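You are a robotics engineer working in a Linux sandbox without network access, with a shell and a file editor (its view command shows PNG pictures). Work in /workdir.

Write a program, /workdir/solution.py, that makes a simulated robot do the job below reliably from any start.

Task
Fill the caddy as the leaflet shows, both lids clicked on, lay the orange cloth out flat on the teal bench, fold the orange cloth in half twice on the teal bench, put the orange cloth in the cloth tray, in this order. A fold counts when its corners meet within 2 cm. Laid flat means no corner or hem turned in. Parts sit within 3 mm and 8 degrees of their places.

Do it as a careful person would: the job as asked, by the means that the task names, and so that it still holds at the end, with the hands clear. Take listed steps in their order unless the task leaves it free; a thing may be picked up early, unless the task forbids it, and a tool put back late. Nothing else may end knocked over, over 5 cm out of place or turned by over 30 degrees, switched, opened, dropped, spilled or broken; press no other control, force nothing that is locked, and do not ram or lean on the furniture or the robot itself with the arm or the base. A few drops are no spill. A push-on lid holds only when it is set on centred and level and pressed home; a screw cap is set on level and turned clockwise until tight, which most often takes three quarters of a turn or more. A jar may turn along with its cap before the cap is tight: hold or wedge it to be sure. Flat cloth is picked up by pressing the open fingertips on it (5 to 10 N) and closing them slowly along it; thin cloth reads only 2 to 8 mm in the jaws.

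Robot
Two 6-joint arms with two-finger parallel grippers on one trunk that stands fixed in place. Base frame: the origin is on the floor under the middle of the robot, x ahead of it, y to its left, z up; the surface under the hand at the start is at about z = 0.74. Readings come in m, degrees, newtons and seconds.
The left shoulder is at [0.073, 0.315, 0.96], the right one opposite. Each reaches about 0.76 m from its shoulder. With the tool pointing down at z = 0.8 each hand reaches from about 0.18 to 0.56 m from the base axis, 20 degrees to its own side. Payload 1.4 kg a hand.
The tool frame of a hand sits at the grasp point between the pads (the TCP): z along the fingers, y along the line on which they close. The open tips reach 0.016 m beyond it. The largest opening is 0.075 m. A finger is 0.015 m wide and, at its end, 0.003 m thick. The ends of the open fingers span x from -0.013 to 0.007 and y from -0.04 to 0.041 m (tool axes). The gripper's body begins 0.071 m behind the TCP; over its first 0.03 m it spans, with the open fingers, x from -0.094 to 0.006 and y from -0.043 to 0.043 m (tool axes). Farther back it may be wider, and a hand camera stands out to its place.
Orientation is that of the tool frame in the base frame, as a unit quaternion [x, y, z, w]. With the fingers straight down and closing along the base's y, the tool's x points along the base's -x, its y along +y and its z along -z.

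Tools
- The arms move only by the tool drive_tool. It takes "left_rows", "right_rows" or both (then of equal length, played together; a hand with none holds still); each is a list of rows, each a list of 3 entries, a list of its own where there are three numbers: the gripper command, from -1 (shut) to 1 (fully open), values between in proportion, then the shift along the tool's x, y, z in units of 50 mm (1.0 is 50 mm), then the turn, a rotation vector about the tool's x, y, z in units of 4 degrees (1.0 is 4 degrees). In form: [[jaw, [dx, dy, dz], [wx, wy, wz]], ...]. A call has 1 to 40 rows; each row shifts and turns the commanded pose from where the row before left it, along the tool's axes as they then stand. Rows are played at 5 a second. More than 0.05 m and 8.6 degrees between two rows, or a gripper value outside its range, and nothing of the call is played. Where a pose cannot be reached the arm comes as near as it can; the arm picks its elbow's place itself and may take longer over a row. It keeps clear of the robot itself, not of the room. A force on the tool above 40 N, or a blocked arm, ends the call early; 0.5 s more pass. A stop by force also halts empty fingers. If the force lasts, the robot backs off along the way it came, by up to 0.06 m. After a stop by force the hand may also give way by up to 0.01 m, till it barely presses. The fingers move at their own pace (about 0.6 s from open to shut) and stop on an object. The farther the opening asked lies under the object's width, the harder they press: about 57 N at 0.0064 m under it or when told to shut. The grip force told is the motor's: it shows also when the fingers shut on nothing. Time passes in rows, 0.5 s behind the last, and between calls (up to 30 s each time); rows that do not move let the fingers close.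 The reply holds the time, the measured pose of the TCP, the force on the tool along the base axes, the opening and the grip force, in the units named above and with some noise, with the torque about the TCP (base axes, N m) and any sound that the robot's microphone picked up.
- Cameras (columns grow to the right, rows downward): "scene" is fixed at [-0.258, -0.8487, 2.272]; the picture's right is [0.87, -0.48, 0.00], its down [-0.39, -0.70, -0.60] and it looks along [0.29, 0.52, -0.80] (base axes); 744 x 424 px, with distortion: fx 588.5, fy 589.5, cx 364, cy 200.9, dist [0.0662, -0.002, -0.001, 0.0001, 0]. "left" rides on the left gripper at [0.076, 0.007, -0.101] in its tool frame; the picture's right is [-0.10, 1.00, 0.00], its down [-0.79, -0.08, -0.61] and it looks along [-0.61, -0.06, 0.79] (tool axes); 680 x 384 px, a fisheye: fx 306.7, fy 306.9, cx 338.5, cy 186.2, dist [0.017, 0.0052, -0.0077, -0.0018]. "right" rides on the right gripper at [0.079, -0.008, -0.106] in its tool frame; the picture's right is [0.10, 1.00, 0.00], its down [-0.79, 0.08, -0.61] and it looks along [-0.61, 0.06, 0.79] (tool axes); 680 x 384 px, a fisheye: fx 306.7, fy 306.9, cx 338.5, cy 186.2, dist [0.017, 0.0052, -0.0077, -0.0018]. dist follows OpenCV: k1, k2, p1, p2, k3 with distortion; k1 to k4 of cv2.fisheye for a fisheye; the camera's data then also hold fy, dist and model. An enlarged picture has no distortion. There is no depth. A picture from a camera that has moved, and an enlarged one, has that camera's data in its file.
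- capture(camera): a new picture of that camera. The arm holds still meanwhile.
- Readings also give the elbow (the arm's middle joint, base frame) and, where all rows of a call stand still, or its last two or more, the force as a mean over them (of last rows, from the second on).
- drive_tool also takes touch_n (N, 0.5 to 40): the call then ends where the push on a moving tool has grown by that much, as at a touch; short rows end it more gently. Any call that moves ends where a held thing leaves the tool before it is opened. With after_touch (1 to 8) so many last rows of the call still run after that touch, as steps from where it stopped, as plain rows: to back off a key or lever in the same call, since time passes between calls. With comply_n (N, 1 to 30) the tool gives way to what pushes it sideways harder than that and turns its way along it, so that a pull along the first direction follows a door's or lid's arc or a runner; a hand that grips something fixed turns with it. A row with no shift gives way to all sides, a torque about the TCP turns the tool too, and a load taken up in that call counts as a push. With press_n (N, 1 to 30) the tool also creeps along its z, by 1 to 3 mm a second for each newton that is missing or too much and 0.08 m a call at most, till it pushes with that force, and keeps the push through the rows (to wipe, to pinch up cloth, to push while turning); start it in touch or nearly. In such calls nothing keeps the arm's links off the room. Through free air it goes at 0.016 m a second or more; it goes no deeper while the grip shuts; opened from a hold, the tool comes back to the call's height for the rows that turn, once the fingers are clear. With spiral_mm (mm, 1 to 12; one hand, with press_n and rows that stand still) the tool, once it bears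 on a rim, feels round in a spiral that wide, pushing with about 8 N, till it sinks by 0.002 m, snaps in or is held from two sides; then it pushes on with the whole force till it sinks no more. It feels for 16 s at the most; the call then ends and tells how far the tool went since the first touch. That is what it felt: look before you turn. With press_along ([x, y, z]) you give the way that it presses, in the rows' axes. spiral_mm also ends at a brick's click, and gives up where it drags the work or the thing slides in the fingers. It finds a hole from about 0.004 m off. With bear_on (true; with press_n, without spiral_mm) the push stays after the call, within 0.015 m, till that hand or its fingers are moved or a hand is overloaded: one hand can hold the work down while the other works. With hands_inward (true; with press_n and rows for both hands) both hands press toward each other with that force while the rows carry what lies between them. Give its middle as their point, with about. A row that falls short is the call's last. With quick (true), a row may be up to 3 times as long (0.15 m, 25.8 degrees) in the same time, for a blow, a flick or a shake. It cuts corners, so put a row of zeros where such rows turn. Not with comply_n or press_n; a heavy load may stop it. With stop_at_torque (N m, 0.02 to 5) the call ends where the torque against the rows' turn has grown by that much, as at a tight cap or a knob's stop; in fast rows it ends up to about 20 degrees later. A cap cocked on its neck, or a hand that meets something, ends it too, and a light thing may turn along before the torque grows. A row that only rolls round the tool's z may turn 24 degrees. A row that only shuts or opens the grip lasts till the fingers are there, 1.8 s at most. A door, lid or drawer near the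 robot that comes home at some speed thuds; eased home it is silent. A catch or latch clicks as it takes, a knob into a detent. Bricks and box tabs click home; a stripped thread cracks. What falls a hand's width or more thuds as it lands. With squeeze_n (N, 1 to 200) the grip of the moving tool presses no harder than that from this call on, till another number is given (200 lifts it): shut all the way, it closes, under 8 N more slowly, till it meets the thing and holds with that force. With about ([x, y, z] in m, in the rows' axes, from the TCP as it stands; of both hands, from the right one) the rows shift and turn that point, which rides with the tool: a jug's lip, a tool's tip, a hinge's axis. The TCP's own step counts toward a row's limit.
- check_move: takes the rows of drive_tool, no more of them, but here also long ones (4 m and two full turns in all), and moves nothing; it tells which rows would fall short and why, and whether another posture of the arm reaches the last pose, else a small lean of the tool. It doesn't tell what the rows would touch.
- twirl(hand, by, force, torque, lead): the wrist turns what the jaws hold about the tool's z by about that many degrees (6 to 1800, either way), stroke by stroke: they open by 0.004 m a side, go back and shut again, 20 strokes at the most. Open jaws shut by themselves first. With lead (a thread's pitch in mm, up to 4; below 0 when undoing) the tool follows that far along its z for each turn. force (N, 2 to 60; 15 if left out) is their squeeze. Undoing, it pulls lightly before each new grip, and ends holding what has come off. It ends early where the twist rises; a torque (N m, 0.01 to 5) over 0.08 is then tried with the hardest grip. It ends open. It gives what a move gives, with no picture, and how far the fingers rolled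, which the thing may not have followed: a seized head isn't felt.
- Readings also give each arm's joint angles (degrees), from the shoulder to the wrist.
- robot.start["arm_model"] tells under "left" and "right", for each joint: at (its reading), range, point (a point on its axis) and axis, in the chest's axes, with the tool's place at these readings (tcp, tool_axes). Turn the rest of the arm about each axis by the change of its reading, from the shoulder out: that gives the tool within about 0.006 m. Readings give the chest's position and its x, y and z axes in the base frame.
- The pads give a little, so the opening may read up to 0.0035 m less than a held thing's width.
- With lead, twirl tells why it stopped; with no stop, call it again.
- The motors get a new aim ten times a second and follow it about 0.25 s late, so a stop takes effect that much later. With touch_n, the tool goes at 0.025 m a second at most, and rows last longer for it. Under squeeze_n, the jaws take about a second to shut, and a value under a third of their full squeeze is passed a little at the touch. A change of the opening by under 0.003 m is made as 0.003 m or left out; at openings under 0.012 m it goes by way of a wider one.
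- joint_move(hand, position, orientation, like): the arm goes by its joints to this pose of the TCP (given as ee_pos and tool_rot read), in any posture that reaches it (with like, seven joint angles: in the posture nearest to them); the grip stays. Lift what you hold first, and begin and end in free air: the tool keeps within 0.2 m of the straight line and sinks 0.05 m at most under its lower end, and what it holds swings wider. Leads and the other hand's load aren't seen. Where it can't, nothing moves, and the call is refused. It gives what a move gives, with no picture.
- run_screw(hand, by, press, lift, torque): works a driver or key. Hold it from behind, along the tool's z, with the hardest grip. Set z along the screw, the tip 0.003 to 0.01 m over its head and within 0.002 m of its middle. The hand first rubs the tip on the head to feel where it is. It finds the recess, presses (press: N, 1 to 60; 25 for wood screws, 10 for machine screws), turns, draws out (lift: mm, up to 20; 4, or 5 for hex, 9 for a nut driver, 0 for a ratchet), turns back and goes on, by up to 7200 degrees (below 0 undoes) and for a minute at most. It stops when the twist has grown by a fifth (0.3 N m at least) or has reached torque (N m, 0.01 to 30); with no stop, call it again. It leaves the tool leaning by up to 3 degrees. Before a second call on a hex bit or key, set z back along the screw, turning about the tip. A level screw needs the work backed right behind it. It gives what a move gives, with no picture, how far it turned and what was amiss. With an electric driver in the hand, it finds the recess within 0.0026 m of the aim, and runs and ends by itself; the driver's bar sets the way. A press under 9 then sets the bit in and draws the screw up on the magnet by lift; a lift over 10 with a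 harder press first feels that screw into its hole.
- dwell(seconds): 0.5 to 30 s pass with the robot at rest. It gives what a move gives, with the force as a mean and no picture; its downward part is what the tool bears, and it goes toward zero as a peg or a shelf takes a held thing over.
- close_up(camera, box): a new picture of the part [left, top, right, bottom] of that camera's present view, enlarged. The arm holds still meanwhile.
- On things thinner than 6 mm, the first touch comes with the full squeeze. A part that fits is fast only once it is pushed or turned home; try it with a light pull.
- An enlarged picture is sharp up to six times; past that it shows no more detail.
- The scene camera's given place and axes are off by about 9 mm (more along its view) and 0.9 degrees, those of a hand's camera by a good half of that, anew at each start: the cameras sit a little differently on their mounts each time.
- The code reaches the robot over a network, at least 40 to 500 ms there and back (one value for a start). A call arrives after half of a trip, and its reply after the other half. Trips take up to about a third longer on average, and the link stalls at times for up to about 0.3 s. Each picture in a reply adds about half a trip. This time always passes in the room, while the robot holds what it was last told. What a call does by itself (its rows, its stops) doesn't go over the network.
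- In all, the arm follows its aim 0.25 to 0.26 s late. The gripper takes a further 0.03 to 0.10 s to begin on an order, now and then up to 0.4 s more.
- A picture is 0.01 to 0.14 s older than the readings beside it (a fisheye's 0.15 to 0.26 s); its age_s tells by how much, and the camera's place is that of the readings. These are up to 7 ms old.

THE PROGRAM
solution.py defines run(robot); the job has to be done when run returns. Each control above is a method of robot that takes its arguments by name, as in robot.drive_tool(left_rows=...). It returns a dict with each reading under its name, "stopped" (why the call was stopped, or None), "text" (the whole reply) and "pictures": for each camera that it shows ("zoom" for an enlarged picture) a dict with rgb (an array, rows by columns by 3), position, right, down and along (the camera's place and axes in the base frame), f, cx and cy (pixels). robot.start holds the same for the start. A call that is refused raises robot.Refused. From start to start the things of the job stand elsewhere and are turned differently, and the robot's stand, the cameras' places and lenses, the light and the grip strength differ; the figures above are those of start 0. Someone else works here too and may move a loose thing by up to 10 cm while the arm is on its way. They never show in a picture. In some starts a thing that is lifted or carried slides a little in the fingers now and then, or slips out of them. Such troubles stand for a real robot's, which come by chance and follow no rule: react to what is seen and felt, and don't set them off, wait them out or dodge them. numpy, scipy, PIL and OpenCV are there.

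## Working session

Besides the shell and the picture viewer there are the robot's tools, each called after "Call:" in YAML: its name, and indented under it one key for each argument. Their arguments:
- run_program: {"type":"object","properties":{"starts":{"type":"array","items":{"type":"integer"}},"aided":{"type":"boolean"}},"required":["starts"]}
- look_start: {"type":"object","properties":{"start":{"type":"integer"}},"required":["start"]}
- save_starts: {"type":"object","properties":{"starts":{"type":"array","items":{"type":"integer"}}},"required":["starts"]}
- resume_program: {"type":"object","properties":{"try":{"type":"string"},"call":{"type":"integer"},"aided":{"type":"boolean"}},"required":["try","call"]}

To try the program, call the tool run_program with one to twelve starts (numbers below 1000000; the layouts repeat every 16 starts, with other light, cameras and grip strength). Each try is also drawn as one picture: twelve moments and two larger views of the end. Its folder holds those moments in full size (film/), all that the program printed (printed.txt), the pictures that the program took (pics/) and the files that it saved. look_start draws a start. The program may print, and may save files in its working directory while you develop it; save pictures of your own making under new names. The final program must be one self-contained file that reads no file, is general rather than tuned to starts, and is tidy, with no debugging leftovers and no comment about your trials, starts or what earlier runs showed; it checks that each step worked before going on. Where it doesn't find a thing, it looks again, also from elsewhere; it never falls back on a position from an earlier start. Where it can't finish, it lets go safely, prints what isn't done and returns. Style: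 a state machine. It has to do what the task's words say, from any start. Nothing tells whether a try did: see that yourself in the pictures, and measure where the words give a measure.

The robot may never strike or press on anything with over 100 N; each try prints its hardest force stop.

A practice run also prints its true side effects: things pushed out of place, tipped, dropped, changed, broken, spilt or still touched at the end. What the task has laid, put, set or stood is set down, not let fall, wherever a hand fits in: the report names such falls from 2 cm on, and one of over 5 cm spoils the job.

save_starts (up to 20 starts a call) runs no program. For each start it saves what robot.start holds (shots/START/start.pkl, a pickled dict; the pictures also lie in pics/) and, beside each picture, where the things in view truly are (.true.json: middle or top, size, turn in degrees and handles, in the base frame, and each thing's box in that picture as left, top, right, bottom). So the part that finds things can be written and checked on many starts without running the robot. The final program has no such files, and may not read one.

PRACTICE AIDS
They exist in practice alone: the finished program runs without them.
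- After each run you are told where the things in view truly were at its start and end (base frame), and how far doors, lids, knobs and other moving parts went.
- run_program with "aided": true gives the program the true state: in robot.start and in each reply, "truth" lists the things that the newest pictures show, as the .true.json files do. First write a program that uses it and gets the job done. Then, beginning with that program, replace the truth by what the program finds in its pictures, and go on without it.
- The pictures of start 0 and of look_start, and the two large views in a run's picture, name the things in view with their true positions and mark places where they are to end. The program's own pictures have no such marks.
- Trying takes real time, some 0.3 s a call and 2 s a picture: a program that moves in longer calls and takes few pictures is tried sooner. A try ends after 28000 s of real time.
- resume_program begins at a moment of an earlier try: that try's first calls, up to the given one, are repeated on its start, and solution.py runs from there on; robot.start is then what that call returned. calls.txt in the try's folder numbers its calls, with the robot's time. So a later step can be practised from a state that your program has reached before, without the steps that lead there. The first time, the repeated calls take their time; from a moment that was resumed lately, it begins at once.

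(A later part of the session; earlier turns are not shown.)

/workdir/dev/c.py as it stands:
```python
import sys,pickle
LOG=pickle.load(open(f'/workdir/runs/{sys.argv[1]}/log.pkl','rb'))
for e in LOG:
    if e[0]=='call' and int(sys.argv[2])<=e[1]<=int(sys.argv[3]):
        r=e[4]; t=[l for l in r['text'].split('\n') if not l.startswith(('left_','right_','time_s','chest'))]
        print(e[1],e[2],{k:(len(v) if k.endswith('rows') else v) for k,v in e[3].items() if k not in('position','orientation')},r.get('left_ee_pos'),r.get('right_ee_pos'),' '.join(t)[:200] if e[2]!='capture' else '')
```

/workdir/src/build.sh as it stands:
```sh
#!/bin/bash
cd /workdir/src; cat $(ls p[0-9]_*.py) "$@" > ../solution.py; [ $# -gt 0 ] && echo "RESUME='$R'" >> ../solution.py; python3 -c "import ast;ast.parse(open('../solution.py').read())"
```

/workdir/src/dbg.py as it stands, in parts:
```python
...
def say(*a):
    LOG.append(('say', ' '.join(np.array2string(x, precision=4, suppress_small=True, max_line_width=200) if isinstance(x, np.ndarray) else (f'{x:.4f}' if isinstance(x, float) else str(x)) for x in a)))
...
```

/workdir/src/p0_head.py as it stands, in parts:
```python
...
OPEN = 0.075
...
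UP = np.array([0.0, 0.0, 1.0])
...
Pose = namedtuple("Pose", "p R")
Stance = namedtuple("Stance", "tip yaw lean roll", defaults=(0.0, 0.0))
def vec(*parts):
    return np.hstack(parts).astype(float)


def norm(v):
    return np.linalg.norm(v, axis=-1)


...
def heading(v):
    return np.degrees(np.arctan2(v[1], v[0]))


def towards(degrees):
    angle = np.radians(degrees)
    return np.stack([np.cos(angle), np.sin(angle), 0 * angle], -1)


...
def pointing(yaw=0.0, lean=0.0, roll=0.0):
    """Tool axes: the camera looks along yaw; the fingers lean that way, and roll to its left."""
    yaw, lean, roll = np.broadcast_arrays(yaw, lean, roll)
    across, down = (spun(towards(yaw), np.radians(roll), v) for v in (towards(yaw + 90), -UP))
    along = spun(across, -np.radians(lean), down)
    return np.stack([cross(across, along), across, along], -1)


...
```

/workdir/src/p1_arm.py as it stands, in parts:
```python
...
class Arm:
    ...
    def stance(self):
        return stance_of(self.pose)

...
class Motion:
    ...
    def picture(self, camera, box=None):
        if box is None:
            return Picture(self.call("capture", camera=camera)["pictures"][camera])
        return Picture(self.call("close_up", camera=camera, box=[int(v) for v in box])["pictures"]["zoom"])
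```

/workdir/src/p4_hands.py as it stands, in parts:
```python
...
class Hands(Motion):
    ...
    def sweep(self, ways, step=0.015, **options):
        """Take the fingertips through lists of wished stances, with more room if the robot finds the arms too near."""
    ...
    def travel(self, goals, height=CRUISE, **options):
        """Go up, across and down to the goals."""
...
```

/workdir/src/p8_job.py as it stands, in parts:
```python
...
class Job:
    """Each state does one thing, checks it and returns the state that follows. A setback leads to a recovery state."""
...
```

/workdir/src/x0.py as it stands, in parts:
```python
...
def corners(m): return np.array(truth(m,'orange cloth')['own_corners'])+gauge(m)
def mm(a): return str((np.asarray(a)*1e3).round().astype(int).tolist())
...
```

```bash
cd /workdir/src; cat p4_hands.py
```

```text
# ------------------------------------------------------------ looking and going

CRUISE = 0.95
ARM_GAP = 0.012
VIEWS = ((0, 0, 0, 0.36), (-50, 10, 15, 0.30), (45, 25, -15, 0.33), (-20, 35, 0, 0.40), (25, -8, 20, 0.30),
         (-75, 0, -15, 0.33), (70, 5, 10, 0.32))
YAW_STEPS, LEAN_STEPS = (grid.ravel() for grid in np.meshgrid(np.arange(-120.0, 121, 6), np.arange(-60.0, 81, 4)))
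SHELF = Plan((0.13, -0.25), (0.75, 0.8), 0.003)
Post = namedtuple("Post", "foot radius height")


class Hands(Motion):
    """Motion that is guided by the hand cameras."""

    def __init__(self, robot):
        super().__init__(robot)
        self.survey = Survey(self.arms.values())
        self.left, self.right = self.arms["left"], self.arms["right"]
        self.own = {self.left: "caddy", self.right: "tray"}
        self.posts, self.maps = {}, {}

    def look(self, arm, box=None, fixtures=(), search=False):
        """A posed picture; the named fixtures in it refine the calibration."""
        picture = self.survey.adopt(self.picture(arm.name, box), arm)
        picture.shows = [name for name in fixtures if self.survey.observe(picture, name, search)]
        return picture

    @staticmethod
    def viewing(arm, target, rot, distance, down=17.0, aside=0.0):
        """The tool's pose from which a target shows at these angles from the fingers' direction."""
        sight = unit(vec(-np.tan(np.radians(down)), np.tan(np.radians(aside)), 1))
        return Pose(target - rot @ (sight * distance + arm.mount.p), rot)

    @staticmethod
    def bearing(arm, point):
        return heading(point - arm.chain.base)

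    def gaps(self, points, ignore=()):
        """How far points are from the fixed things, the robot's platform and the standing parts."""
        x, y, z = np.moveaxis(to_local(self.survey.pose_of("caddy"), points), -1, 0)
        caddy, tray = FIXTURES["caddy"], FIXTURES["tray"]
        across = np.abs(to_local(self.survey.pose_of("tray"), points)[..., :2]).max(-1)
        gaps = {"caddy": np.maximum.reduce([np.abs(x) - caddy.half[0], np.abs(y) - caddy.half[1], z - caddy.height]),
                "leaflet": np.maximum.reduce([0.05 + 0.6 * z - 0.8 * x, -0.19 - y, z - 0.26]),
                "walls": np.minimum(0.29 - x, 0.37 - y),
                "platform": norm(np.maximum(points[..., ::2] - PLATFORM_EDGE, 0)) - 0.008,
                "tray": np.maximum(np.abs(across - tray.half[0] + 0.003) - 0.003, z - tray.height)}
        for name, (foot, radius, height) in self.posts.items():
            gaps[name] = np.maximum(norm(points[..., :2] - foot[:2]) - radius, points[..., 2] - foot[2] - height)
        cells = tuple(np.moveaxis(np.clip(SHELF.index(points), 0, np.array(SHELF.xy.shape[:2]) - 1).astype(int), -1, 0))
        if "covered" in self.maps:
            gaps["leaflet"] = np.maximum(gaps["leaflet"], self.maps["covered"][cells] - 0.3 * z - 0.005)
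        if "cloth" in self.maps:
            gaps["cloth"] = np.maximum(self.maps["cloth"][cells] + 0.004, z - 0.055)
        return np.minimum.reduce([gap for name, gap in gaps.items() if name not in ignore])

    def clearance(self, arm, poses, opening, ignore=()):
        """How far a hand keeps from all things at each of several poses; only the fingers may touch the bench."""
        fingers, body = (carried(poses, points) for points in hand_points(opening))
        forearm = self.gaps(arm.balls(poses)[..., 5:, :]) - BALL_RADII[5:]
        return np.concatenate([self.gaps(fingers, ignore), self.gaps(body), body[..., 2] - BENCH_Z, forearm], -1).min(-1)

    def stances(self, wishes, opening, sag=0.0, gap=ARM_GAP):
        """The stances nearest to the wished ones that are in reach and clear of all things and of each other."""
        options = []
        for arm, (tip, yaw, lean, roll) in wishes.items():
            yaws, leans = yaw + YAW_STEPS, lean + LEAN_STEPS
            poses = tipped(tip, yaws, leans, roll)
            costs = np.hypot(arm.strictness * YAW_STEPS, 1.3 * LEAN_STEPS)
            costs = 0.3 * costs if arm.laden else costs + 30 * (leans < -0.5)
            good = np.flatnonzero(arm.comfortable(poses, sag) & (leans > (-40 if arm.laden else -15)))
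            clear = self.clearance(arm, picked(poses, good), arm.width if arm.laden else opening)
            if np.all(clear < 0):
                raise Trouble(f"the {arm.name} hand finds no room at {np.round(tip, 3)}")
            costs[good] = np.hypot(costs[good], 8000 * np.maximum(0.012 - clear, 0))
            good = good[clear >= 0]
            options.append((costs[good] ** 2, yaws[good], leans[good], arm.balls(picked(poses, good))))
        options += [(np.zeros(1), None, None, arm.balls(arm.pose)[None]) for arm in self.own if arm not in wishes]
        return {arm: wishes[arm]._replace(yaw=yaws[i], lean=leans[i])
                for arm, (_, yaws, leans, _), i in zip(wishes, options, self._pair(*options, gap))}

    @staticmethod
    def _pair(first, second, gap):
        """The cheapest pair of two arms' options in which they keep clear of each other."""
        order = np.argsort(first[0][:, None] + second[0], axis=None)
        for start in range(0, min(len(order), 100000), 2000):
            i, j = np.divmod(order[start:start + 2000], len(second[0]))
            clear = np.flatnonzero(apart(first[3][i], second[3][j]) > gap)
            if len(clear):
                return i[clear[0]], j[clear[0]]
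        raise Trouble("the hands would meet")

    def _course(self, ways, gap):
        """Joint readings along lists of wished stances, and the index of the wish that each is on its way to."""
        knots = {arm: np.array([vec(*stance) for stance in (arm.stance, *way)]) for arm, way in ways.items()}
        for way in knots.values():
            way[:, 3] = np.unwrap(way[:, 3], period=360)
        lengths = np.max([norm(np.diff(way, axis=0) * np.repeat([1, 0.002], 3)) for way in knots.values()], 0)
        paths, legs, last = {arm: [] for arm in ways}, [], {arm: way[0] for arm, way in knots.items()}
        for i, length in enumerate(lengths):
            for part in np.linspace(0, 1, int(length / 0.04) + 2)[1:]:
                wishes = {arm: way[i] + (way[i + 1] - way[i]) * part for arm, way in knots.items()}
                stay = 0.0 if (i, part) == (len(lengths) - 1, 1) else 0.3
                wishes = {arm: Stance(wish[:3], *(wish + (last[arm] - wish) * stay)[3:5], wish[5]) for arm, wish in wishes.items()}
                for arm, stance in self.stances(wishes, max(arm.jaw for arm in ways), gap=gap).items():
                    last[arm] = vec(*stance)
                    paths[arm].append(arm.solve(tipped(*stance)))
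                legs.append(i)
        return paths, legs

    def sweep(self, ways, step=0.015, **options):
        """Take the fingertips through lists of wished stances, with more room if the robot finds the arms too near."""
        for gap in ARM_GAP + np.array([0.0, 0.015, 0.03]):
            paths, legs = self._course(ways, gap)
            if self.through(paths, step, **options):
                return
            if self.reply["stopped"]:
                break
            leg = legs[np.argmin(sum(norm(path - arm.q) for arm, path in paths.items()))]
            ways, step = {arm: way[leg:] for arm, way in ways.items()}, step * 0.7
        raise Trouble(f"a move was stopped: {self.reply['stopped'] or 'out of reach'}")

    def raised(self, arm, pose, height):
        """A reachable pose at least this high, over or else behind the given one."""
        lifted = shifted(pose, UP * max(height - pose.p[2], 0))
        yaw = self.bearing(arm, pose.p)
        for back, lean in itertools.product((0, 0.03, 0.06, 0.1, 0.15), (0, 8, 16, 25)):
            goal = Pose(lifted.p - towards(yaw) * back, turn(towards(yaw - 90) * np.radians(lean)) @ pose.R)
            if arm.reaches(goal):
                return goal
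        raise Trouble(f"the {arm.name} hand has no room above {np.round(pose.p, 3)}")

    def swing(self, goals, step, detour=True, **options):
        """Turn each joint evenly, both arms together or one first, so that they keep clear of each other."""
        ways = {arm: np.linspace(arm.q, arm.joints_for(goals[arm]) if arm in goals else arm.q, 11) for arm in self.own}
        left, right = (arm.balls(stacked([arm.true_pose(q, arm.errors) for q in way])) for arm, way in ways.items())
        gaps, even = apart(left[:, None], right), np.arange(11)
        early, late = np.minimum(np.arange(21), 10), np.maximum(np.arange(21) - 10, 0)
        timing = max(((even, even), (early, late), (late, early)), key=lambda t: min(gaps[t][1:-1].min(), 2 * ARM_GAP))
        if detour and gaps[timing].min() < min(gaps[0, 0], ARM_GAP) - 0.008 and not any(arm.laden for arm in ways):
            homes = {arm: self.home(arm) for arm in self.own}
            return self.swing(homes, step, False) and self.swing(goals, step, False, **options)
        return self.through({arm: ways[arm][steps[1:]] for arm, steps in zip(ways, timing) if arm in goals}, step,
                            **options)

    def travel(self, goals, height=CRUISE, **options):
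        """Go up, across and down to the goals."""
        overs = {arm: self.raised(arm, goal, height) for arm, goal in goals.items()}
        low = any(goal.p[2] < height for goal in goals.values())
        for pace in (0.025, 0.015, 0.01):
            ups = {arm: self.raised(arm, arm.pose, height) for arm in goals if arm.pose.p[2] < height - 0.02}
            if ((not ups or self.straight(ups, pace)) and self.swing(overs, 1.6 * pace, **({} if low else options))
                    and (not low or self.straight(goals, pace, **options))):
                return
            if self.reply["stopped"]:
                break
        raise Trouble(f"a move was stopped: {self.reply['stopped'] or 'out of reach'}")

    @staticmethod
    def home(arm):
        """A pose on the hand's own side, high over the bench's front edge."""
        yaw = np.sign(arm.chain.base[1]) * 25
        return Pose(vec(arm.chain.base[:2], 1.0) + towards(yaw) * 0.24, pointing(yaw))

    def park(self, *arms):
        self.travel({arm: self.home(arm) for arm in arms}, jaws=OPEN)

    def find_fixtures(self):
        """Look about until each hand has seen its own fingers and, roughly, the fixture on its side."""
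        blind, places = set(self.own), {}
        for aside, out, yaw in ((0, 0.22, 0), (0.1, 0.22, 25), (-0.1, 0.22, -25), (0, 0.3, 0), (0.1, 0.27, -40),
                                (-0.1, 0.27, 40), (0, 0.18, 50), (0, 0.18, -50)):
            arms = [arm for arm in self.own if arm in blind or arm not in places]
            if not arms:
                break
            self.travel({arm: Pose(vec(arm.chain.base[:2] + [out, aside], 1.0), pointing(yaw, 8)) for arm in arms},
                        jaws=OPEN, rest=1)
            for arm in arms:
                picture = self.look(arm)
                if arm in blind and self.survey.observe_fingers(picture):
                    blind.remove(arm)
                place = self.survey.match(picture, self.own[arm])
                if place is not None:
                    places[arm] = vec(place[:2], BENCH_Z)
        if len(places) < len(self.own):
            raise Trouble("the caddy or the tray was not found")
        return places

    def fixture_view(self, arm, target, swing, lean, roll, distance):
        tray, yaw = self.own[arm] == "tray", self.bearing(arm, target) + swing * np.sign(arm.chain.base[1])
        for more, farther, down in itertools.product((0, 10, 20), (0, 0.04, -0.03), (19, 25)):
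            rot = turn(towards(yaw) * np.radians(roll)) @ pointing(yaw, lean + more)
            goal = self.viewing(arm, target, rot, distance + farther + 0.04 * tray, down + 6 * tray)
            if goal.p[2] > 0.9 and arm.comfortable(goal):
                return goal
        return None

    def calibrate(self):
        """Look at the fixtures from many sides, which tells how the arms truly stand."""
        places, seen = self.find_fixtures(), dict.fromkeys(self.own, 0)
        for view in VIEWS * 2:
            goals = {arm: self.fixture_view(arm, places[arm], *view) for arm in self.own if seen[arm] < 6}
            goals = {arm: goal for arm, goal in goals.items() if goal is not None}
            if goals:
                self.travel(goals, 0.9, rest=1)
            for arm in goals:
                if self.look(arm, fixtures=[self.own[arm]], search=True).shows:
                    places[arm] = self.survey.pose_of(self.own[arm]).p
                    seen[arm] += 1
        if min(seen.values()) < 3:
            raise Trouble("the caddy or the tray was not seen clearly")
        for arm, other in ((self.left, self.right), (self.right, self.left)):
            self.park(other)
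            self.look_across(arm, self.own[other])
        self.park(self.right)

    def look_across(self, arm, name):
        """Look at the other hand's fixture, which ties the two arms' calibrations together."""
        target, side = self.survey.pose_of(name).p, np.sign(arm.chain.base[1])
        for spot in ((0.33, 0.02 * side), (0.42, 0.08 * side), (0.25, 0.0)):
            yaw = heading(target - vec(spot, 0))
            goal = Pose(vec(spot, 1.02), pointing(yaw, 25))
            if arm.comfortable(goal):
                self.travel({arm: goal}, rest=1)
                if self.look(arm, fixtures=[name], search=True).shows:
                    return
```

```bash
cd /workdir/src; cat p1_arm.py
```

```text
# ---------------------------------------------------------------------- arms

JOINTS = [0, 1, 3, 4, 5, 6]
LIMIT_MARGIN = np.radians(3.0)
HAND_MASS_CENTRE = np.array([-0.04, 0.0, -0.12])
STIFFNESS = np.array([80.0, 80.0, 80.0, 10.0, 10.0, 10.0])
BACKMOST_SHOULDER = np.radians(-26)
LEAST_BEND = np.radians(15)
RUN_UP = np.radians([0.4, 1.3, 1.8, 1.8, 1.0, 1.0])
HAND_BALLS = np.array([(0, 0, 0), (-0.044, 0.035, -0.08), (-0.044, -0.035, -0.08), (-0.044, 0, -0.166),
                       (0.078, 0, -0.115)])
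BALL_RADII = np.array([0.025, 0.054, 0.054, 0.078, 0.05, 0.075, 0.07, 0.075, 0.082])
PLATFORM_EDGE = np.array([0.16, 0.87])


def apart(first, second):
    """The gap between two arms, given the middles of their balls."""
    return (norm(first[..., None, :] - second[..., None, :, :]) - BALL_RADII - BALL_RADII[:, None]).min((-1, -2))


class Chain:
    """Kinematics of one arm: a turret, three parallel pitch joints and a two-axis wrist."""

    def __init__(self, model, chest):
        self.at = np.radians(model["at"])[JOINTS]
        self.low, self.high = np.radians(model["range"])[JOINTS].T
        self.points = np.array(model["point"])[JOINTS] + chest
        self.axes = unit(np.array(model["axis"])[JOINTS])
        self.tool = Pose(np.array(model["tcp"]) + chest, squared_up(np.array(model["tool_axes"]).T))
        self.wrist = self.points[5] + self.axes[5] * ((self.points[4] - self.points[5]) @ self.axes[5])
        self.radial = cross(self.axes[1], UP)
        self.base = self.points[0]
        self.upper, self.fore = (self._in_plane(link) for link in np.diff(self.points[1:4], axis=0))
        self.low[1:3] = BACKMOST_SHOULDER, self.at[2] - np.angle(self.fore / self.upper) + LEAST_BEND

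    def frames(self, q):
        """The tool's pose, and a point on and the direction of each joint's axis."""
        rot, shift, points, axes = np.eye(3), np.zeros(3), [], []
        for point, axis, angle in zip(self.points, self.axes, q - self.at):
            points.append(rot @ point + shift)
            axes.append(rot @ axis)
            step = turn(axis * angle)
            shift, rot = shift + rot @ (point - step @ point), rot @ step
        return Pose(rot @ self.tool.p + shift, rot @ self.tool.R), np.array(points), np.array(axes)

    def forward(self, q):
        return self.frames(q)[0]

    def jacobian(self, q, at=None):
        pose, points, axes = self.frames(q)
        return np.vstack([np.cross(axes, (pose.p if at is None else at) - points).T, axes.T])

    def _in_plane(self, v):
        return v[..., 2] + 1j * dot(v, self.radial)

    def links(self, q):
        """Where the elbow and the forearm's end are, for one or many sets of joint angles."""
        swing, first, second = np.moveaxis(q - self.at, -1, 0)[:3]
        elbow = spun(self.axes[1], first, self.points[2] - self.points[1]) + self.points[1] - self.base
        end = spun(self.axes[1], first + second, self.points[3] - self.points[2]) + elbow
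        return [self.base + spun(self.axes[0], swing, point) for point in (elbow, end)]

    def inverse(self, pose):
        """Elbow-up joint angles for one or many poses; beyond reach the elbow comes out straight."""
        pitch_axis, tool = self.axes[1], self.tool
        wrist = pose.p + pose.R @ to_local(tool, self.wrist) - self.base
        swing = angle_about(UP, self.radial, wrist)
        wrist, back, along = (spun(UP, -swing, v) for v in (wrist, pose.R[..., 0], pose.R[..., 2]))
        tilt_axis = np.sign(self.axes[4] @ cross(pitch_axis, tool.R[:, 2])) * unit(cross(pitch_axis, along))
        pitch = angle_about(pitch_axis, self.axes[4], tilt_axis)
        link, tool_back, tool_along, roll_axis = (spun(pitch_axis, pitch, v) for v in (
            self.points[3] - self.wrist, tool.R[:, 0], tool.R[:, 2], self.axes[5]))
        span = self._in_plane(self.base + wrist + link - self.points[1])
        cosine = (abs(self.upper) ** 2 + abs(span) ** 2 - abs(self.fore) ** 2) / (2 * abs(self.upper) * abs(span))
        elbow = abs(self.upper) * span / abs(span) * np.exp(-1j * np.arccos(np.clip(cosine, -1, 1)))
        first, second = np.angle(elbow / self.upper), np.angle((span - elbow) / self.fore)
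        tilt = angle_about(tilt_axis, tool_along, along)
        roll = angle_about(spun(tilt_axis, tilt, roll_axis), spun(tilt_axis, tilt, tool_back), back)
        q = self.at + np.stack([swing * self.axes[0][2], first, second - first, pitch - second, tilt, roll], -1)
        middle = (self.low + self.high) / 2
        return middle + wrapped(q - middle)

    def room(self, q):
        return np.minimum(q - self.low, self.high - q).min(-1)

    def refine(self, q, pose, spread=0.001):
        """Joint angles near q that fit a read pose."""
        for _ in range(2):
            now, jac = self.forward(q), self.jacobian(q)
            weight = 1 / vec([1e-4] * 3, [spread] * 3)
            miss = vec(pose.p - now.p, turn_of(pose.R @ now.R.T)) * weight
            jac = jac * weight[:, None]
            q = q + np.linalg.solve(jac.T @ jac + np.eye(6) / 0.001 ** 2, jac.T @ miss)
        return q


class Arm:
    """One arm: its readings, the pose it was last told, its friction and its calibration."""

    strictness = 1.0

    def __init__(self, name, start):
        self.name = name
        self.chain = Chain(start["arm_model"][name], np.array(start["chest position"]))
        self.q = self.chain.at.copy()
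        self.told = self.chain.tool
        self.jaw = self.width = start[name + "_width"]
        self.force = np.zeros(3)
        self.squeeze = 0.0
        self.drag = np.radians([[0.35, 1.1, 0.8, 0.8, 0.8, 0.8]]) * [[-1], [1]]
        self.way = np.zeros(6)
        self.astray = False
        self.errors = np.zeros(13)
        camera = Picture(start["pictures"][name]).pose
        self.mount = Pose(to_local(self.chain.tool, camera.p), self.chain.tool.R.T @ camera.R)

    def read(self, reply):
        name = self.name
        if name + "_ee_pos" not in reply:
            return
        pose = Pose(np.array(reply[name + "_ee_pos"]), Rotation.from_quat(reply[name + "_tool_rot"]).as_matrix())
        self.q = self.chain.refine(np.radians(reply[name + "_joint angles"])[JOINTS], pose)
        self.width = reply[name + "_width"]
        self.squeeze = reply[name + "_finger_force"]
        self.force = np.array(reply.get(name + "_mean force", reply[name + "_force"]))

    def error_basis(self, q, pose):
        """How the joints' true angles depend on their errors: offsets, the elbow's sag and the turret's scale."""
        chain = self.chain
        lever = pose.p + pose.R @ HAND_MASS_CENTRE - chain.links(q)[0]
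        basis = np.tile(np.eye(6, 8), q.shape[:-1] + (1, 1))
        basis[..., 2, 6] = dot(cross(lever, -UP), spun(chain.axes[0], q[..., 0] - chain.at[0], chain.axes[2]))
        basis[..., 0, 7] = q[..., 0]
        return basis

    def true_pose(self, q, errors):
        """The errors are eight of the joints, then the shift and the tilt of the arm's foot."""
        tool = self.chain.forward(q + self.error_basis(q, self.chain.forward(q)) @ errors[:8])
        foot, tilt = self.chain.base, turn(vec(errors[11:], 0))
        return Pose(foot + errors[8:11] + tilt @ (tool.p - foot), tilt @ tool.R)

    def error_jacobian(self, q):
        pose = self.chain.forward(q)
        swivel = np.cross(np.eye(3), pose.p - self.chain.base).T
        foot = np.block([[np.eye(3), swivel], [np.zeros((3, 3)), np.eye(3)]])
        return np.hstack([self.chain.jacobian(q) @ self.error_basis(q, pose), foot[:, :5]])

    @property
    def pose(self):
        return self.true_pose(self.q, self.errors)

    @property
    def stance(self):
        return stance_of(self.pose)

    @property
    def laden(self):
        return self.width > self.jaw + 0.0008 and self.jaw < 0.001

    def solve(self, pose):
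        """The readings at which the tool truly has a pose, or each of many."""
        foot, tilt = self.chain.base, turn(vec(self.errors[11:], 0))
        pose = Pose(foot + (pose.p - foot - self.errors[8:11]) @ tilt, tilt.T @ pose.R)
        q = self.chain.inverse(pose)
        return q - self.error_basis(q, pose) @ self.errors[:8]

    def reaches(self, pose, margin=LIMIT_MARGIN):
        return self.chain.room(self.solve(pose)) >= margin

    def balls(self, pose):
        """The middles of balls that enclose hand and forearm."""
        elbow, end = (point[..., None, :] for point in self.chain.links(self.solve(pose)))
        return np.concatenate([carried(pose, HAND_BALLS), end + (elbow - end) * [[0], [0.28], [0.56], [0.85]]], -2)

    def comfortable(self, pose, sag=0.0):
        """Whether poses are well in reach and, even if commanded that much lower, clear of the robot's platform."""
        beyond = np.maximum(self.balls(pose)[..., ::2] - PLATFORM_EDGE - [0, sag], 0)
        return self.reaches(pose, 2 * LIMIT_MARGIN) & np.all(norm(beyond) > BALL_RADII - 0.005, -1)

    def joints_for(self, pose):
        if not self.reaches(pose, 0.0):
            raise Trouble(f"the {self.name} hand cannot reach {np.round(pose.p, 3)}")
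        return self.solve(pose)

    @property
    def lag(self):
        return self.chain.refine(self.chain.inverse(self.told), self.told) - self.q

    def commands(self, path, share=1.0):
        """Joint commands that lead each moving joint by its friction."""
        lead, before, out = self.lag.clip(*self.drag), self.q, []
        for q in path:
            moving = np.abs(q - before) > np.radians(0.025)
            way = np.sign(q - before)
            drag = np.where(way > 0, self.drag[1], self.drag[0])
            lead = np.where(moving, drag * share, lead)
            self.way = np.where(moving, way, self.way)
            before = np.where(moving, q, before)
            out.append(q + lead if self.chain.room(q + lead) > 0 else q)
        return out

    def effort(self, q, force, point=(0, 0, TIP)):
        """The lead of the joints that makes a point of the tool push with a force."""
        return self.chain.jacobian(q, to_world(self.chain.forward(q), point))[:3].T @ force / STIFFNESS

    def learn(self, before):
        """Take the lag of the joints that have just slid as their friction."""
        lag = self.lag
        for joint, moved in enumerate(self.q - before):
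            if moved * self.way[joint] > np.radians(0.08) and abs(lag[joint]) < np.radians(3):
                side = int(moved > 0)
                gain = 0.8 if abs(moved) < np.radians(3) else 0.3
                self.drag[side, joint] += gain * (lag[joint] - self.drag[side, joint])
        self.drag.sort(axis=0)


class Motion:
    """Moves the arms in true coordinates and takes pictures."""

    def __init__(self, robot):
        self.robot = robot
        self.arms = {name: Arm(name, robot.start) for name in HANDS}
        self.reply, self.snaps = robot.start, 0

    def call(self, control, **arguments):
        try:
            reply = getattr(self.robot, control)(**arguments)
        except self.robot.Refused as refusal:
            raise Trouble(f"{control} was refused: {refusal}") from refusal
        for arm in self.arms.values():
            arm.read(reply)
        self.reply = reply
        self.snaps += bool(re.search(r"heard:.*(snap|click)", reply["text"]))
        return reply

    def play(self, tracks, **options):
        """Play lists of (commanded pose, opening), one for each arm. True if all of it ran."""
        count = max(len(track) for track in tracks.values())
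        tracks = {arm: [(arm.told, arm.jaw)] + track + track[-1:] * (count - len(track))
                  for arm, track in tracks.items()}
        steps = {arm: [track[0]] for arm, track in tracks.items()}
        for i in range(count):
            pairs = {arm: track[i:i + 2] for arm, track in tracks.items()}
            size = max(max(norm(b.p - a.p) / 0.049, norm(turn_of(a.R.T @ b.R)) / np.radians(8.4))
                       for (a, _), (b, _) in pairs.values())
            parts = int(size) + 1
            for arm, ((a, _), (b, jaw)) in pairs.items():
                steps[arm] += [(between(a, b, (k + 1) / parts), jaw) for k in range(parts)]
        total = len(next(iter(steps.values()))) - 1
        return all(self._drive({arm: track[i:i + 41] for arm, track in steps.items()}, options)
                   for i in range(0, total, 40))

    def _drive(self, tracks, options):
        rows = {arm.name + "_rows": [[float(np.clip(2 * jaw / OPEN - 1, -1, 1)),
                                      (to_local(a, b.p) / 0.05).round(7).tolist(),
                                      (np.degrees(turn_of(a.R.T @ b.R)) / 4).round(7).tolist()]
                                     for (a, _), (b, jaw) in zip(track, track[1:])]
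                for arm, track in tracks.items()}
        reply = self.call("drive_tool", **rows, **options)
        cut = reply["stopped"] or "out of reach" in reply["text"]
        row = re.search(r"row (\d+)", reply["stopped"] or reply["text"]) if cut else None
        for arm, track in tracks.items():
            last = min(int(row.group(1)), len(track) - 1) if row else len(track) - 1
            arm.told, arm.jaw = track[last]
            if "row's line" in reply["text"]:
                along = unit(arm.told.p - track[last - 1][0].p)
                arm.told = shifted(arm.told, along * ((arm.chain.forward(arm.q).p - arm.told.p) @ along))
            elif cut:
                arm.told = between(track[last - 1][0], arm.told, 0.5)
            arm.astray |= bool(cut)
        if "now the measured one" in reply["text"]:
            for arm in self.arms.values():
                arm.told, arm.astray = arm.chain.forward(arm.q), False
        return not cut

    def follow(self, paths, jaws=None, share=1.0, rest=0, press=0.0, **options):
        """Take the arms through lists of joint readings, one a row, with the fingertips pressing down so hard."""
        tracks, befores = {}, {}
        for arm, path in paths.items():
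            self.regain(arm)
            jaw = arm.jaw if jaws is None else jaws
            track = [(arm.chain.forward(q + arm.effort(q, -press * UP)), jaw) for q in arm.commands(path, share)]
            tracks[arm], befores[arm] = track + track[-1:] * rest, arm.q
        done = self.play(tracks, **options)
        if done and not press:
            for arm, before in befores.items():
                arm.learn(before)
        return done

    @staticmethod
    def paces(length, step):
        """Parts of a way, one a row, that start and end gently."""
        count = int(np.ceil(length / step)) or 1
        weights = np.minimum(np.minimum(np.arange(1, count + 3), np.arange(count + 2, 0, -1)), 3.0)
        if count < 3:
            weights = np.ones(count)
        return np.cumsum(weights) / weights.sum()

    def through(self, ways, step, **options):
        """Move at an even pace through lists of joint readings, equally many for each arm."""
        knots = {arm: np.array([arm.q, *way]) for arm, way in ways.items()}
        lengths = [np.maximum(norm(np.diff([arm.chain.forward(q).p for q in way], axis=0)),
                              0.25 * np.abs(np.diff(way, axis=0)).max(1)) for arm, way in knots.items()]
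        marks = vec(0, np.cumsum(np.max(lengths, 0) + 1e-6))
        parts = self.paces(marks[-1], step) * marks[-1]
        return self.follow({arm: np.column_stack([np.interp(parts, marks, joint) for joint in way.T])
                            for arm, way in knots.items()}, **options)

    def straight(self, goals, step=0.02, **options):
        """Move the tools along straight lines, cutting past what is out of reach on the way."""
        ways = {}
        for arm, goal in goals.items():
            poses = [between(arm.pose, goal, part) for part in np.arange(1, 8) / 8]
            way = np.array([arm.q, *map(arm.solve, poses), arm.joints_for(goal)])
            known = np.flatnonzero(vec(1, arm.chain.room(way[1:]) >= 0))
            ways[arm] = np.column_stack([np.interp(range(1, 9), known, joint) for joint in way[known].T])
        return self.through(ways, step, **options)

    def settle(self, goals, within=0.0005, tries=5, point=np.zeros(3)):
        """Creep on until a point of each tool is where the goals have it."""
        for _ in range(tries):
            paths = {}
            for arm, goal in goals.items():
                now = arm.pose
                if (norm(to_world(now, point) - to_world(goal, point)) > within
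                        or norm(turn_of(goal.R @ now.R.T)) > np.radians(0.2) + within * 8):
                    paths[arm] = [arm.joints_for(goal)]
            if not paths or not self.follow(paths, share=0.95, rest=1):
                return

    def edge_in(self, arm, goal, onward, point, tries):
        """Come to a pose with each joint sliding as it will when the tool goes on from there, so that friction repeats."""
        self.regain(arm)
        q = arm.joints_for(goal)
        way = arm.solve(shifted(goal, onward)) - q
        side, joints = (way > 0).astype(int), np.arange(6)
        start = q - np.sign(way) * np.maximum(np.abs(way), RUN_UP)
        for _ in range(tries):
            lead = arm.drag[side, joints]
            back = start + arm.drag[1 - side, joints]
            knots = arm.q + arm.lag, back, back, start + lead, q + lead + 0.15 * (start - q), q + lead, q + lead
            parts = int(4 + norm(arm.pose.p - goal.p) / 0.01), 2, 2, 6, 3, 1
            path = np.vstack([np.linspace(a, b, count + 1)[1:] for a, b, count in zip(knots, knots[1:], parts)])
            if not self.play({arm: [(arm.chain.forward(command), arm.jaw) for command in path]}):
                raise Trouble(f"a move was stopped: {self.reply['stopped'] or 'out of reach'}")
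            arm.drag[side, joints] += 0.7 * (arm.lag - lead)
            miss = to_world(arm.pose, point) - to_world(goal, point)
            if norm(miss * [1, 1, 0.3]) < 0.0007:
                break

    def go_on(self, arm, shift, step):
        """Move on the way that the joints are sliding, with the same lead."""
        lead, pose = arm.lag, arm.pose
        return self.play({arm: [(arm.chain.forward(arm.solve(shifted(pose, shift * part)) + lead), arm.jaw)
                                for part in self.paces(norm(shift), step)]})

    def regain(self, arm):
        """In free air, make sure of the commanded pose after a call that was cut short."""
        if arm.astray:
            now, arm.astray = arm.chain.forward(arm.q), False
            with suppress(Trouble):
                self.call("joint_move", hand=arm.name, position=now.p.tolist(),
                          orientation=Rotation.from_matrix(now.R).as_quat().tolist())
                arm.told = now

    def push(self, loads, point=(0, 0, TIP), rows=3, **options):
        """Lead each tool from where it stands so that a point of it presses with a force."""
        return self.play({arm: [(arm.chain.forward(arm.q + arm.lag + arm.effort(arm.q, force, point) * share), arm.jaw)
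                                for share in np.arange(1, rows + 1) / rows] for arm, force in loads.items()}, **options)

    def grip(self, arms, opening, rows=1, drift=np.zeros(3), **options):
        """Open or shut the fingers, evenly over some rows, while the hands drift."""
        return self.play({arm: [(shifted(arm.told, drift * part), arm.jaw + (opening - arm.jaw) * part)
                                for part in np.arange(1, rows + 1) / rows] for arm in arms}, **options)

    def picture(self, camera, box=None):
        if box is None:
            return Picture(self.call("capture", camera=camera)["pictures"][camera])
        return Picture(self.call("close_up", camera=camera, box=[int(v) for v in box])["pictures"]["zoom"])
```

```bash
cd /workdir/src; cat > z3.py <<'E'

VAR=dict(
 cur=dict(s=((-65,.075),(-40,.065),(-20,.05),(0,.04),(20,.035),(40,.03),(62,.024))),
 high=dict(s=((-60,.09),(-30,.10),(0,.10),(25,.09),(50,.06),(66,.03))),
 low=dict(s=((-60,.04),(-30,.03),(0,.025),(30,.025),(62,.024))),
 mid=dict(s=((-60,.075),(-30,.075),(0,.075),(25,.07),(50,.05),(66,.03))),
 rise=dict(s=((-60,.05),(-30,.04),(-10,.045),(10,.08),(30,.095),(50,.06),(66,.03))),
 fast=dict(s=((-65,.075),(-40,.065),(-20,.05),(0,.04),(20,.035),(40,.03),(62,.024)),step=.035),
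)
PLAN=['cur','high','low','mid','rise','fast']*2
def cycles(self):
    m=self.hands; P,radius=self.crease; R=m.right; R.strictness=3
    m.travel({m.left:Pose(P+vec(.0,.27,.16),pointing(-62,35))},0.88,jaws=OPEN)
    m.picture('left'); c=corners(m); o=np.argsort(c[:,1]); mv=o[:2][np.argsort(-c[o[:2],2])]; fx=o[2:]
    def show(tag):
        m.picture('left'); c=corners(m)-P; a,b=c[mv]
        say('  %-9s'%tag,m.calls,'gap',mm(norm((a-b)[:2])),'r',mm(norm(c[mv,:2])),'b %.0f %.0f'%(heading(a),heading(b)),'z',mm(c[mv,2]),'fixed',mm(c[fx,:2]),'w%.1f lean%.0f'%(R.width*1e3,R.stance.lean))
    show('start')
    for name in PLAN:
        v=VAR[name]
        for sg in (1,-1):
            stops=[(sg*s[0],s[1],s[2] if len(s)>2 else 0) for s in v['s']]+[(sg*80,.024,0)]
            ro=lambda b:-sg*np.clip(sg*b,0,40)*v.get('roll',35)/40
            m.sweep({R:[Stance(P+towards(b)*np.sqrt((radius-.005+dr)**2-h*h)+UP*h,b,0,ro(b)) for b,h,dr in stops]},v.get('step',.012))
            show(name+'><'[sg<0])
Job.fold_again=cycles
CAP=900
E
R=099_start8/ck126 ./build.sh dbg.py x0.py z0.py z3.py
```

```text
(no output)
```

Call:
resume_program:
  try: "099_start8"
  call: 126
  aided: true

```text
start 8: the program ran to its end; ended at 1571 s after 393 calls; force stops 0; side effects: none; picture: runs/101_start8/film.png
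truly, at the start (base frame, m): blue pump dispenser middle [0.388, 0.235, 0.777], turned -68.0 degrees; white swab tube middle [0.254, 0.307, 0.779], turned 134.0 degrees; yellow cleaner dropper middle [0.346, 0.366, 0.785], turned -122.0 degrees; red dust blower middle [0.467, 0.152, 0.79], turned 127.0 degrees; steel dispenser lid middle [0.299, 0.154, 0.747], turned 71.0 degrees; green tube lid middle [0.482, 0.479, 0.747], turned 112.0 degrees; orange cloth middle [0.379, -0.032, 0.758], its own corners [[0.409, -0.001, 0.741], [0.431, -0.084, 0.74], [0.26, -0.059, 0.741], [0.309, 0.101, 0.743]], 31% lying open; teal bench top [0.49, 0.05, 0.74], turned -90.0 degrees; cloth tray top [0.385, -0.35, 0.744], turned -90.0 degrees; cleaning caddy middle [0.485, 0.31, 0.753], turned -90.0 degrees; cloth tray middle [0.385, -0.35, 0.752], turned -90.0 degrees; leaflet middle [0.674, 0.42, 0.873], turned -92.0 degrees
truly, at the end (base frame, m): blue pump dispenser middle [0.388, 0.235, 0.777], turned -68.0 degrees; white swab tube middle [0.254, 0.307, 0.779], turned 134.0 degrees; yellow cleaner dropper middle [0.346, 0.366, 0.785], turned -122.0 degrees; red dust blower middle [0.467, 0.152, 0.79], turned 128.0 degrees; steel dispenser lid middle [0.299, 0.154, 0.747], turned 71.0 degrees; green tube lid middle [0.482, 0.479, 0.747], turned 112.0 degrees; orange cloth middle [0.565, -0.06, 0.752], its own corners [[0.586, -0.066, 0.743], [0.626, 0.032, 0.752], [0.624, 0.043, 0.742], [0.614, -0.056, 0.751]], 25% lying open; teal bench top [0.49, 0.05, 0.74], turned -90.0 degrees; cloth tray top [0.385, -0.35, 0.744], turned -90.0 degrees; cloth tray middle [0.385, -0.35, 0.752], turned -90.0 degrees; cleaning caddy middle [0.485, 0.31, 0.753], turned -90.0 degrees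; leaflet middle [0.674, 0.42, 0.873], turned -92.0 degrees
fold_again: a move was stopped: out of reach
fold_again: a move was stopped: out of reach
Giving up: spread_cloth has been tried too often.
Not done: lay the cloth out flat; fold the cloth twice; put the cloth in the tray.
```

```bash
cd /workdir/runs; cut -c1-200 101_start8/say.txt
```

```text
checkpoint 126 fold_once t=0
  pinch 137 l -90/0/0 w1.8 [433, 92, 741] r -90/0/-0 w8.0 [432, -190, 737]
  peek pinched 138 [432, -190, 737] [[293, 109, 1], [572, 101, 1], [565, -212, 1], [308, -205, 1]]
  drop 141 l -90/1/0 w1.8 [337, 94, 750]
checkpoint 143 fold_again t=384
  start     147 gap 71 r [153, 212] b -64 -52 z [10, 1] fixed [[138, 145], [136, 149]] w1.5 lean-0
  cur>      150 gap 53 r [158, 212] b 38 38 z [4, 12] fixed [[137, 147], [136, 149]] w1.5 lean20
  cur<      157 gap 65 r [141, 206] b -42 -39 z [13, 1] fixed [[137, 147], [136, 149]] w1.5 lean-0
  high>     161 gap 58 r [154, 212] b 36 38 z [4, 10] fixed [[136, 147], [136, 149]] w1.5 lean21
  high<     168 gap 75 r [125, 199] b -40 -38 z [22, 1] fixed [[137, 147], [136, 149]] w1.5 lean-0
  low>      174 gap 72 r [145, 213] b 31 39 z [3, 5] fixed [[136, 147], [135, 149]] w1.5 lean24
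  low<      178 gap 67 r [137, 204] b -41 -38 z [10, 1] fixed [[136, 147], [135, 149]] w1.5 lean-0
TROUBLE fold_again 185 Trouble('a move was stopped: out of reach') cycles 
> recover_cloth 185 
see cloth 197 A0.28 U0.728 at [412, 23] len [168, 135, 148, 235] span [127, 102, 103, 113] open 0.29 top 32
checkpoint 197 spread_cloth t=0
  pinch 206 l 64/-1/-2 w2.2 [343, 94, 742] r 27/23/0 w2.2 [503, 38, 736]
  drop 214 l 10/38/0 w2.2 [607, 91, 753] r -38/28/1 w2.1 [614, -184, 771]
see cloth 224 A0.26 U0.781 at [554, -42] len [233, 55, 250, 151] span [120, 148, 158, 166] open 0.27 top 36
checkpoint 224 spread_cloth t=0
  pinch 235 l -57/32/2 w2.1 [513, 28, 741] r 33/13/0 w2.0 [545, -126, 738]
  drop 239 l -68/21/0 w2.1 [270, 30, 771] r 4/-7/0 w2.0 [267, -128, 764]
see cloth 248 A0.37 U0.706 at [335, -34] len [310, 246, 91, 155] span [148, 212, 106, 98] open 0.38 top 45
checkpoint 248 spread_cloth t=0
  pinch 257 l 13/11/3 w2.0 [407, -73, 739] r -71/-12/2 w8.5 [234, -195, 739]
  drop 263 l 28/40/-1 w2.0 [615, 73, 765] r -8/23/0 w2.4 [610, -173, 768]
see cloth 273 A0.65 U0.362 at [518, -21] len [271, 198, 238, 291] span [182, 153, 204, 167] open 0.65 top 31
checkpoint 273 spread_cloth t=0
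  pinch 282 l -40/1/-0 w2.0 [401, 90, 741] r 50/-0/-0 w2.2 [443, -136, 737]
  drop 286 l -49/2/-1 w2.0 [266, 68, 767] r 39/-4/2 w2.2 [264, -163, 763]
see cloth 295 A0.77 U0.243 at [390, -59] len [254, 276, 236, 291] span [201, 200, 194, 184] open 0.75 top 33
checkpoint 295 spread_cloth t=0
  pinch 306 l 24/15/-3 w4.1 [527, 30, 740] r -66/8/0 w1.7 [502, -197, 736]
  drop 311 l 12/30/1 w3.2 [605, 72, 757] r -30/28/0 w1.7 [611, -163, 768]
see cloth 321 A0.83 U0.180 at [471, -42] len [269, 294, 254, 297] span [182, 189, 196, 206] open 0.80 top 31
checkpoint 321 spread_cloth t=0
  pinch 331 l -47/0/-3 w2.7 [359, 80, 741] r 42/1/0 w2.7 [344, -156, 738]
  drop 335 l -41/-3/0 w2.7 [267, 72, 763] r 47/2/0 w2.5 [270, -162, 767]
see cloth 344 A0.77 U0.240 at [394, -50] len [249, 289, 269, 265] span [191, 180, 185, 198] open 0.75 top 29
checkpoint 344 spread_cloth t=0
  pinch 353 l 45/8/-0 w2.2 [523, 75, 739] r -46/-1/0 w2.2 [518, -159, 736]
  drop 357 l 16/32/0 w2.1 [613, 76, 765] r -33/27/1 w2.2 [611, -167, 768]
see cloth 367 A0.84 U0.173 at [483, -54] len [272, 288, 262, 297] span [202, 186, 200, 207] open 0.82 top 25
checkpoint 367 spread_cloth t=0
  pinch 376 l -1/45/-1 w5.0 [630, 59, 740] r 22/36/-1 w2.7 [356, 71, 738]
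  drop 380 l 73/-7/-1 w2.1 [270, 76, 765] r 99/0/-0 w2.5 [266, -172, 764]
see cloth 389 A0.82 U0.192 at [370, -59] len [273, 261, 302, 269] span [201, 203, 185, 198] open 0.81 top 22
checkpoint 389 drag_cloth t=0
see cloth 405 A0.99 U0.050 at [481, -62] len [299, 303, 303, 301] span [209, 210, 211, 220] open 0.97 top 14
checkpoint 405 drag_cloth t=0
see cloth 421 A1.02 U0.049 at [430, -39] len [308, 306, 304, 310] span [216, 213, 210, 221] open 0.99 top 14
checkpoint 421 fold_once t=0
  pinch 430 l -93/-0/0 w2.1 [440, 101, 740] r -94/1/-0 w2.1 [422, -180, 737]
  peek pinched 431 [422, -180, 737] [[283, -187, 1], [303, 128, 1], [580, 113, 2], [550, -196, 1]]
  drop 434 l -90/0/0 w2.1 [338, 95, 750]
checkpoint 436 fold_again t=1264
  start     440 gap 9 r [203, 198] b -52 -50 z [12, 7] fixed [[139, 155], [141, 155]] w2.1 lean-0
  cur>      445 gap 6 r [202, 203] b 39 37 z [3, 4] fixed [[138, 155], [136, 159]] w2.1 lean24
  cur<      452 gap 11 r [184, 190] b -41 -39 z [15, 6] fixed [[139, 155], [136, 160]] w2.1 lean0
  high>     456 gap 8 r [202, 194] b 40 40 z [7, 12] fixed [[138, 155], [134, 162]] w2.1 lean20
  high<     463 gap 22 r [163, 182] b -38 -41 z [1, 6] fixed [[138, 155], [134, 161]] w2.1 lean-0
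  low>      468 gap 17 r [194, 177] b 41 41 z [6, 17] fixed [[137, 155], [132, 162]] w2.1 lean23
  low<      472 gap 10 r [191, 181] b -39 -40 z [19, 6] fixed [[138, 155], [133, 163]] w2.1 lean-0
TROUBLE fold_again 479 Trouble('a move was stopped: out of reach') cycles 
> recover_cloth 479 
see cloth 491 A0.30 U0.708 at [412, 27] len [143, 221, 198, 148] span [121, 108, 113, 106] open 0.30 top 33
checkpoint 491 spread_cloth t=0
  pinch 500 l 4/4/-1 w3.4 [462, 94, 740] r -39/-7/1 w3.6 [476, -49, 737]
  drop 505 l -10/32/-1 w2.9 [613, 28, 765] r -100/-36/-0 w3.4 [611, -124, 762]
see cloth 515 A0.25 U0.761 at [563, -46] len [158, 139, 179, 138] span [110, 102, 102, 107] open 0.25 top 52
> finish 515 
```

```bash
cd /workdir/runs/101_start8; ls pics | grep png | head -40 | tr '\n' ' '; python3 - <<'E'
import cv2,glob,numpy as np
f=sorted(glob.glob('pics/*.png'))
print(len(f))
sel=f[:8]
ims=[cv2.resize(cv2.imread(x),(510,288)) for x in sel]
for im,x in zip(ims,sel): cv2.putText(im,x[5:],(5,20),0,.6,(255,255,255),2)
while len(ims)%3: ims.append(ims[0]*0)
cv2.imwrite('/workdir/v/a.png',np.vstack([np.hstack(ims[i:i+3]) for i in range(0,len(ims),3)]))
E
cd /workdir/dev; python3 c.py 101_start8 138 146 | cut -c1-260;  python3 c.py 101_start8 179 185 | cut -c1-400
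```

```text
159_right.png 172_right.png 181_left.png 182_left.png 186_left.png 194_left.png 199_left.png 207_left.png 214_left.png 219_left.png 235_left.png 236_right.png 238_left.png 239_right.png 265_left.png 266_right.png 268_left.png 269_right.png 290_left.png 291_right.png 293_left.png 294_right.png 317_left.png 318_right.png 320_left.png 321_right.png 340_left.png 341_right.png 343_left.png 344_right.png 368_left.png 369_right.png 371_left.png 372_right.png 392_left.png 393_right.png 395_left.png 396_right.png 416_left.png 417_right.png 71
138 capture {'camera': 'right'} None None 
139 drive_tool {'left_rows': 27, 'right_rows': 27} [0.5649, 0.1009, 0.9201] [0.5714, -0.1843, 0.929] left joints allow a turn about the tool's z of: [50.0, -20.0] right joints allow a turn about the tool's z of: [10.0, -20.0] head pan, tilt: [-13.1, 63.3]
140 drive_tool {'left_rows': 40, 'right_rows': 40} [0.3331, 0.0949, 0.7673] [0.3298, -0.1872, 0.7719] left joints allow a turn about the tool's z of: [70.0, -170.0] right joints allow a turn about the tool's z of: [10.0, -230.0] head pan, tilt: [-13.1, 63.3]
141 drive_tool {'left_rows': 2, 'right_rows': 2} [0.3313, 0.0945, 0.7658] [0.3265, -0.188, 0.7708] left joints allow a turn about the tool's z of: [70.0, -170.0] right joints allow a turn about the tool's z of: [10.0, -230.0] head pan, tilt: [-13.1, 63.3]
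142 drive_tool {'left_rows': 4} [0.3317, 0.0952, 0.7655] [0.3265, -0.1884, 0.7706] left joints allow a turn about the tool's z of: [70.0, -170.0] head pan, tilt: [-13.1, 63.3]
143 drive_tool {'left_rows': 7} [0.3323, 0.0969, 0.8336] [0.3263, -0.1883, 0.7706] left joints allow a turn about the tool's z of: [70.0, -170.0] head pan, tilt: [-13.1, 63.3]
144 drive_tool {'left_rows': 2} [0.3365, 0.093, 0.8839] [0.3263, -0.1883, 0.7706] left joints allow a turn about the tool's z of: [70.0, -170.0] head pan, tilt: [-13.1, 63.3]
145 drive_tool {'left_rows': 8} [0.3303, 0.2254, 0.898] [0.3261, -0.1883, 0.7706] left joints allow a turn about the tool's z of: [60.0, -180.0] head pan, tilt: [-13.1, 63.3]
146 capture {'camera': 'left'} None None 
179 drive_tool {'right_rows': 40} [0.3316, 0.2249, 0.8987] [0.4269, -0.0999, 0.8349] right joints allow a turn about the tool's z of: [60.0, -180.0] head pan, tilt: [-13.1, 63.3]
180 drive_tool {'right_rows': 40} [0.3317, 0.225, 0.8988] [0.4193, 0.0369, 0.8011] right joints allow a turn about the tool's z of: [120.0, -120.0] head pan, tilt: [-13.1, 63.3]
181 drive_tool {'right_rows': 17} [0.3317, 0.225, 0.8988] [0.3818, 0.0672, 0.7836] right hand out of reach, approached as far as the arm can: row 12 (row 12: the arm would meet the other arm; short by 0.004 m and 1.0 degrees) right joints allow a turn about the tool's z of: [0.0, -1
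182 joint_move {'hand': 'right'} [0.3317, 0.2249, 0.8989] [0.3833, 0.0674, 0.7839] head pan, tilt: [-13.1, 63.3]
183 drive_tool {'right_rows': 17} [0.3317, 0.2249, 0.8989] [0.3825, 0.0678, 0.7838] right hand out of reach, approached as far as the arm can: row 1 (row 1: the arm would meet the other arm; short by 0.007 m and 2.0 degrees) right joints allow a turn about the tool's z of: [140.0, -1
184 joint_move {'hand': 'right'} [0.3317, 0.2249, 0.8989] [0.3828, 0.0675, 0.7837] head pan, tilt: [-13.1, 63.3]
185 drive_tool {'right_rows': 31} [0.3317, 0.2249, 0.8989] [0.383, 0.0675, 0.7838] right hand out of reach, approached as far as the arm can: row 1 (row 1: the arm would meet the other arm; short by 0.005 m and 1.0 degrees) right joints allow a turn about the tool's z of: [140.0, -1
```

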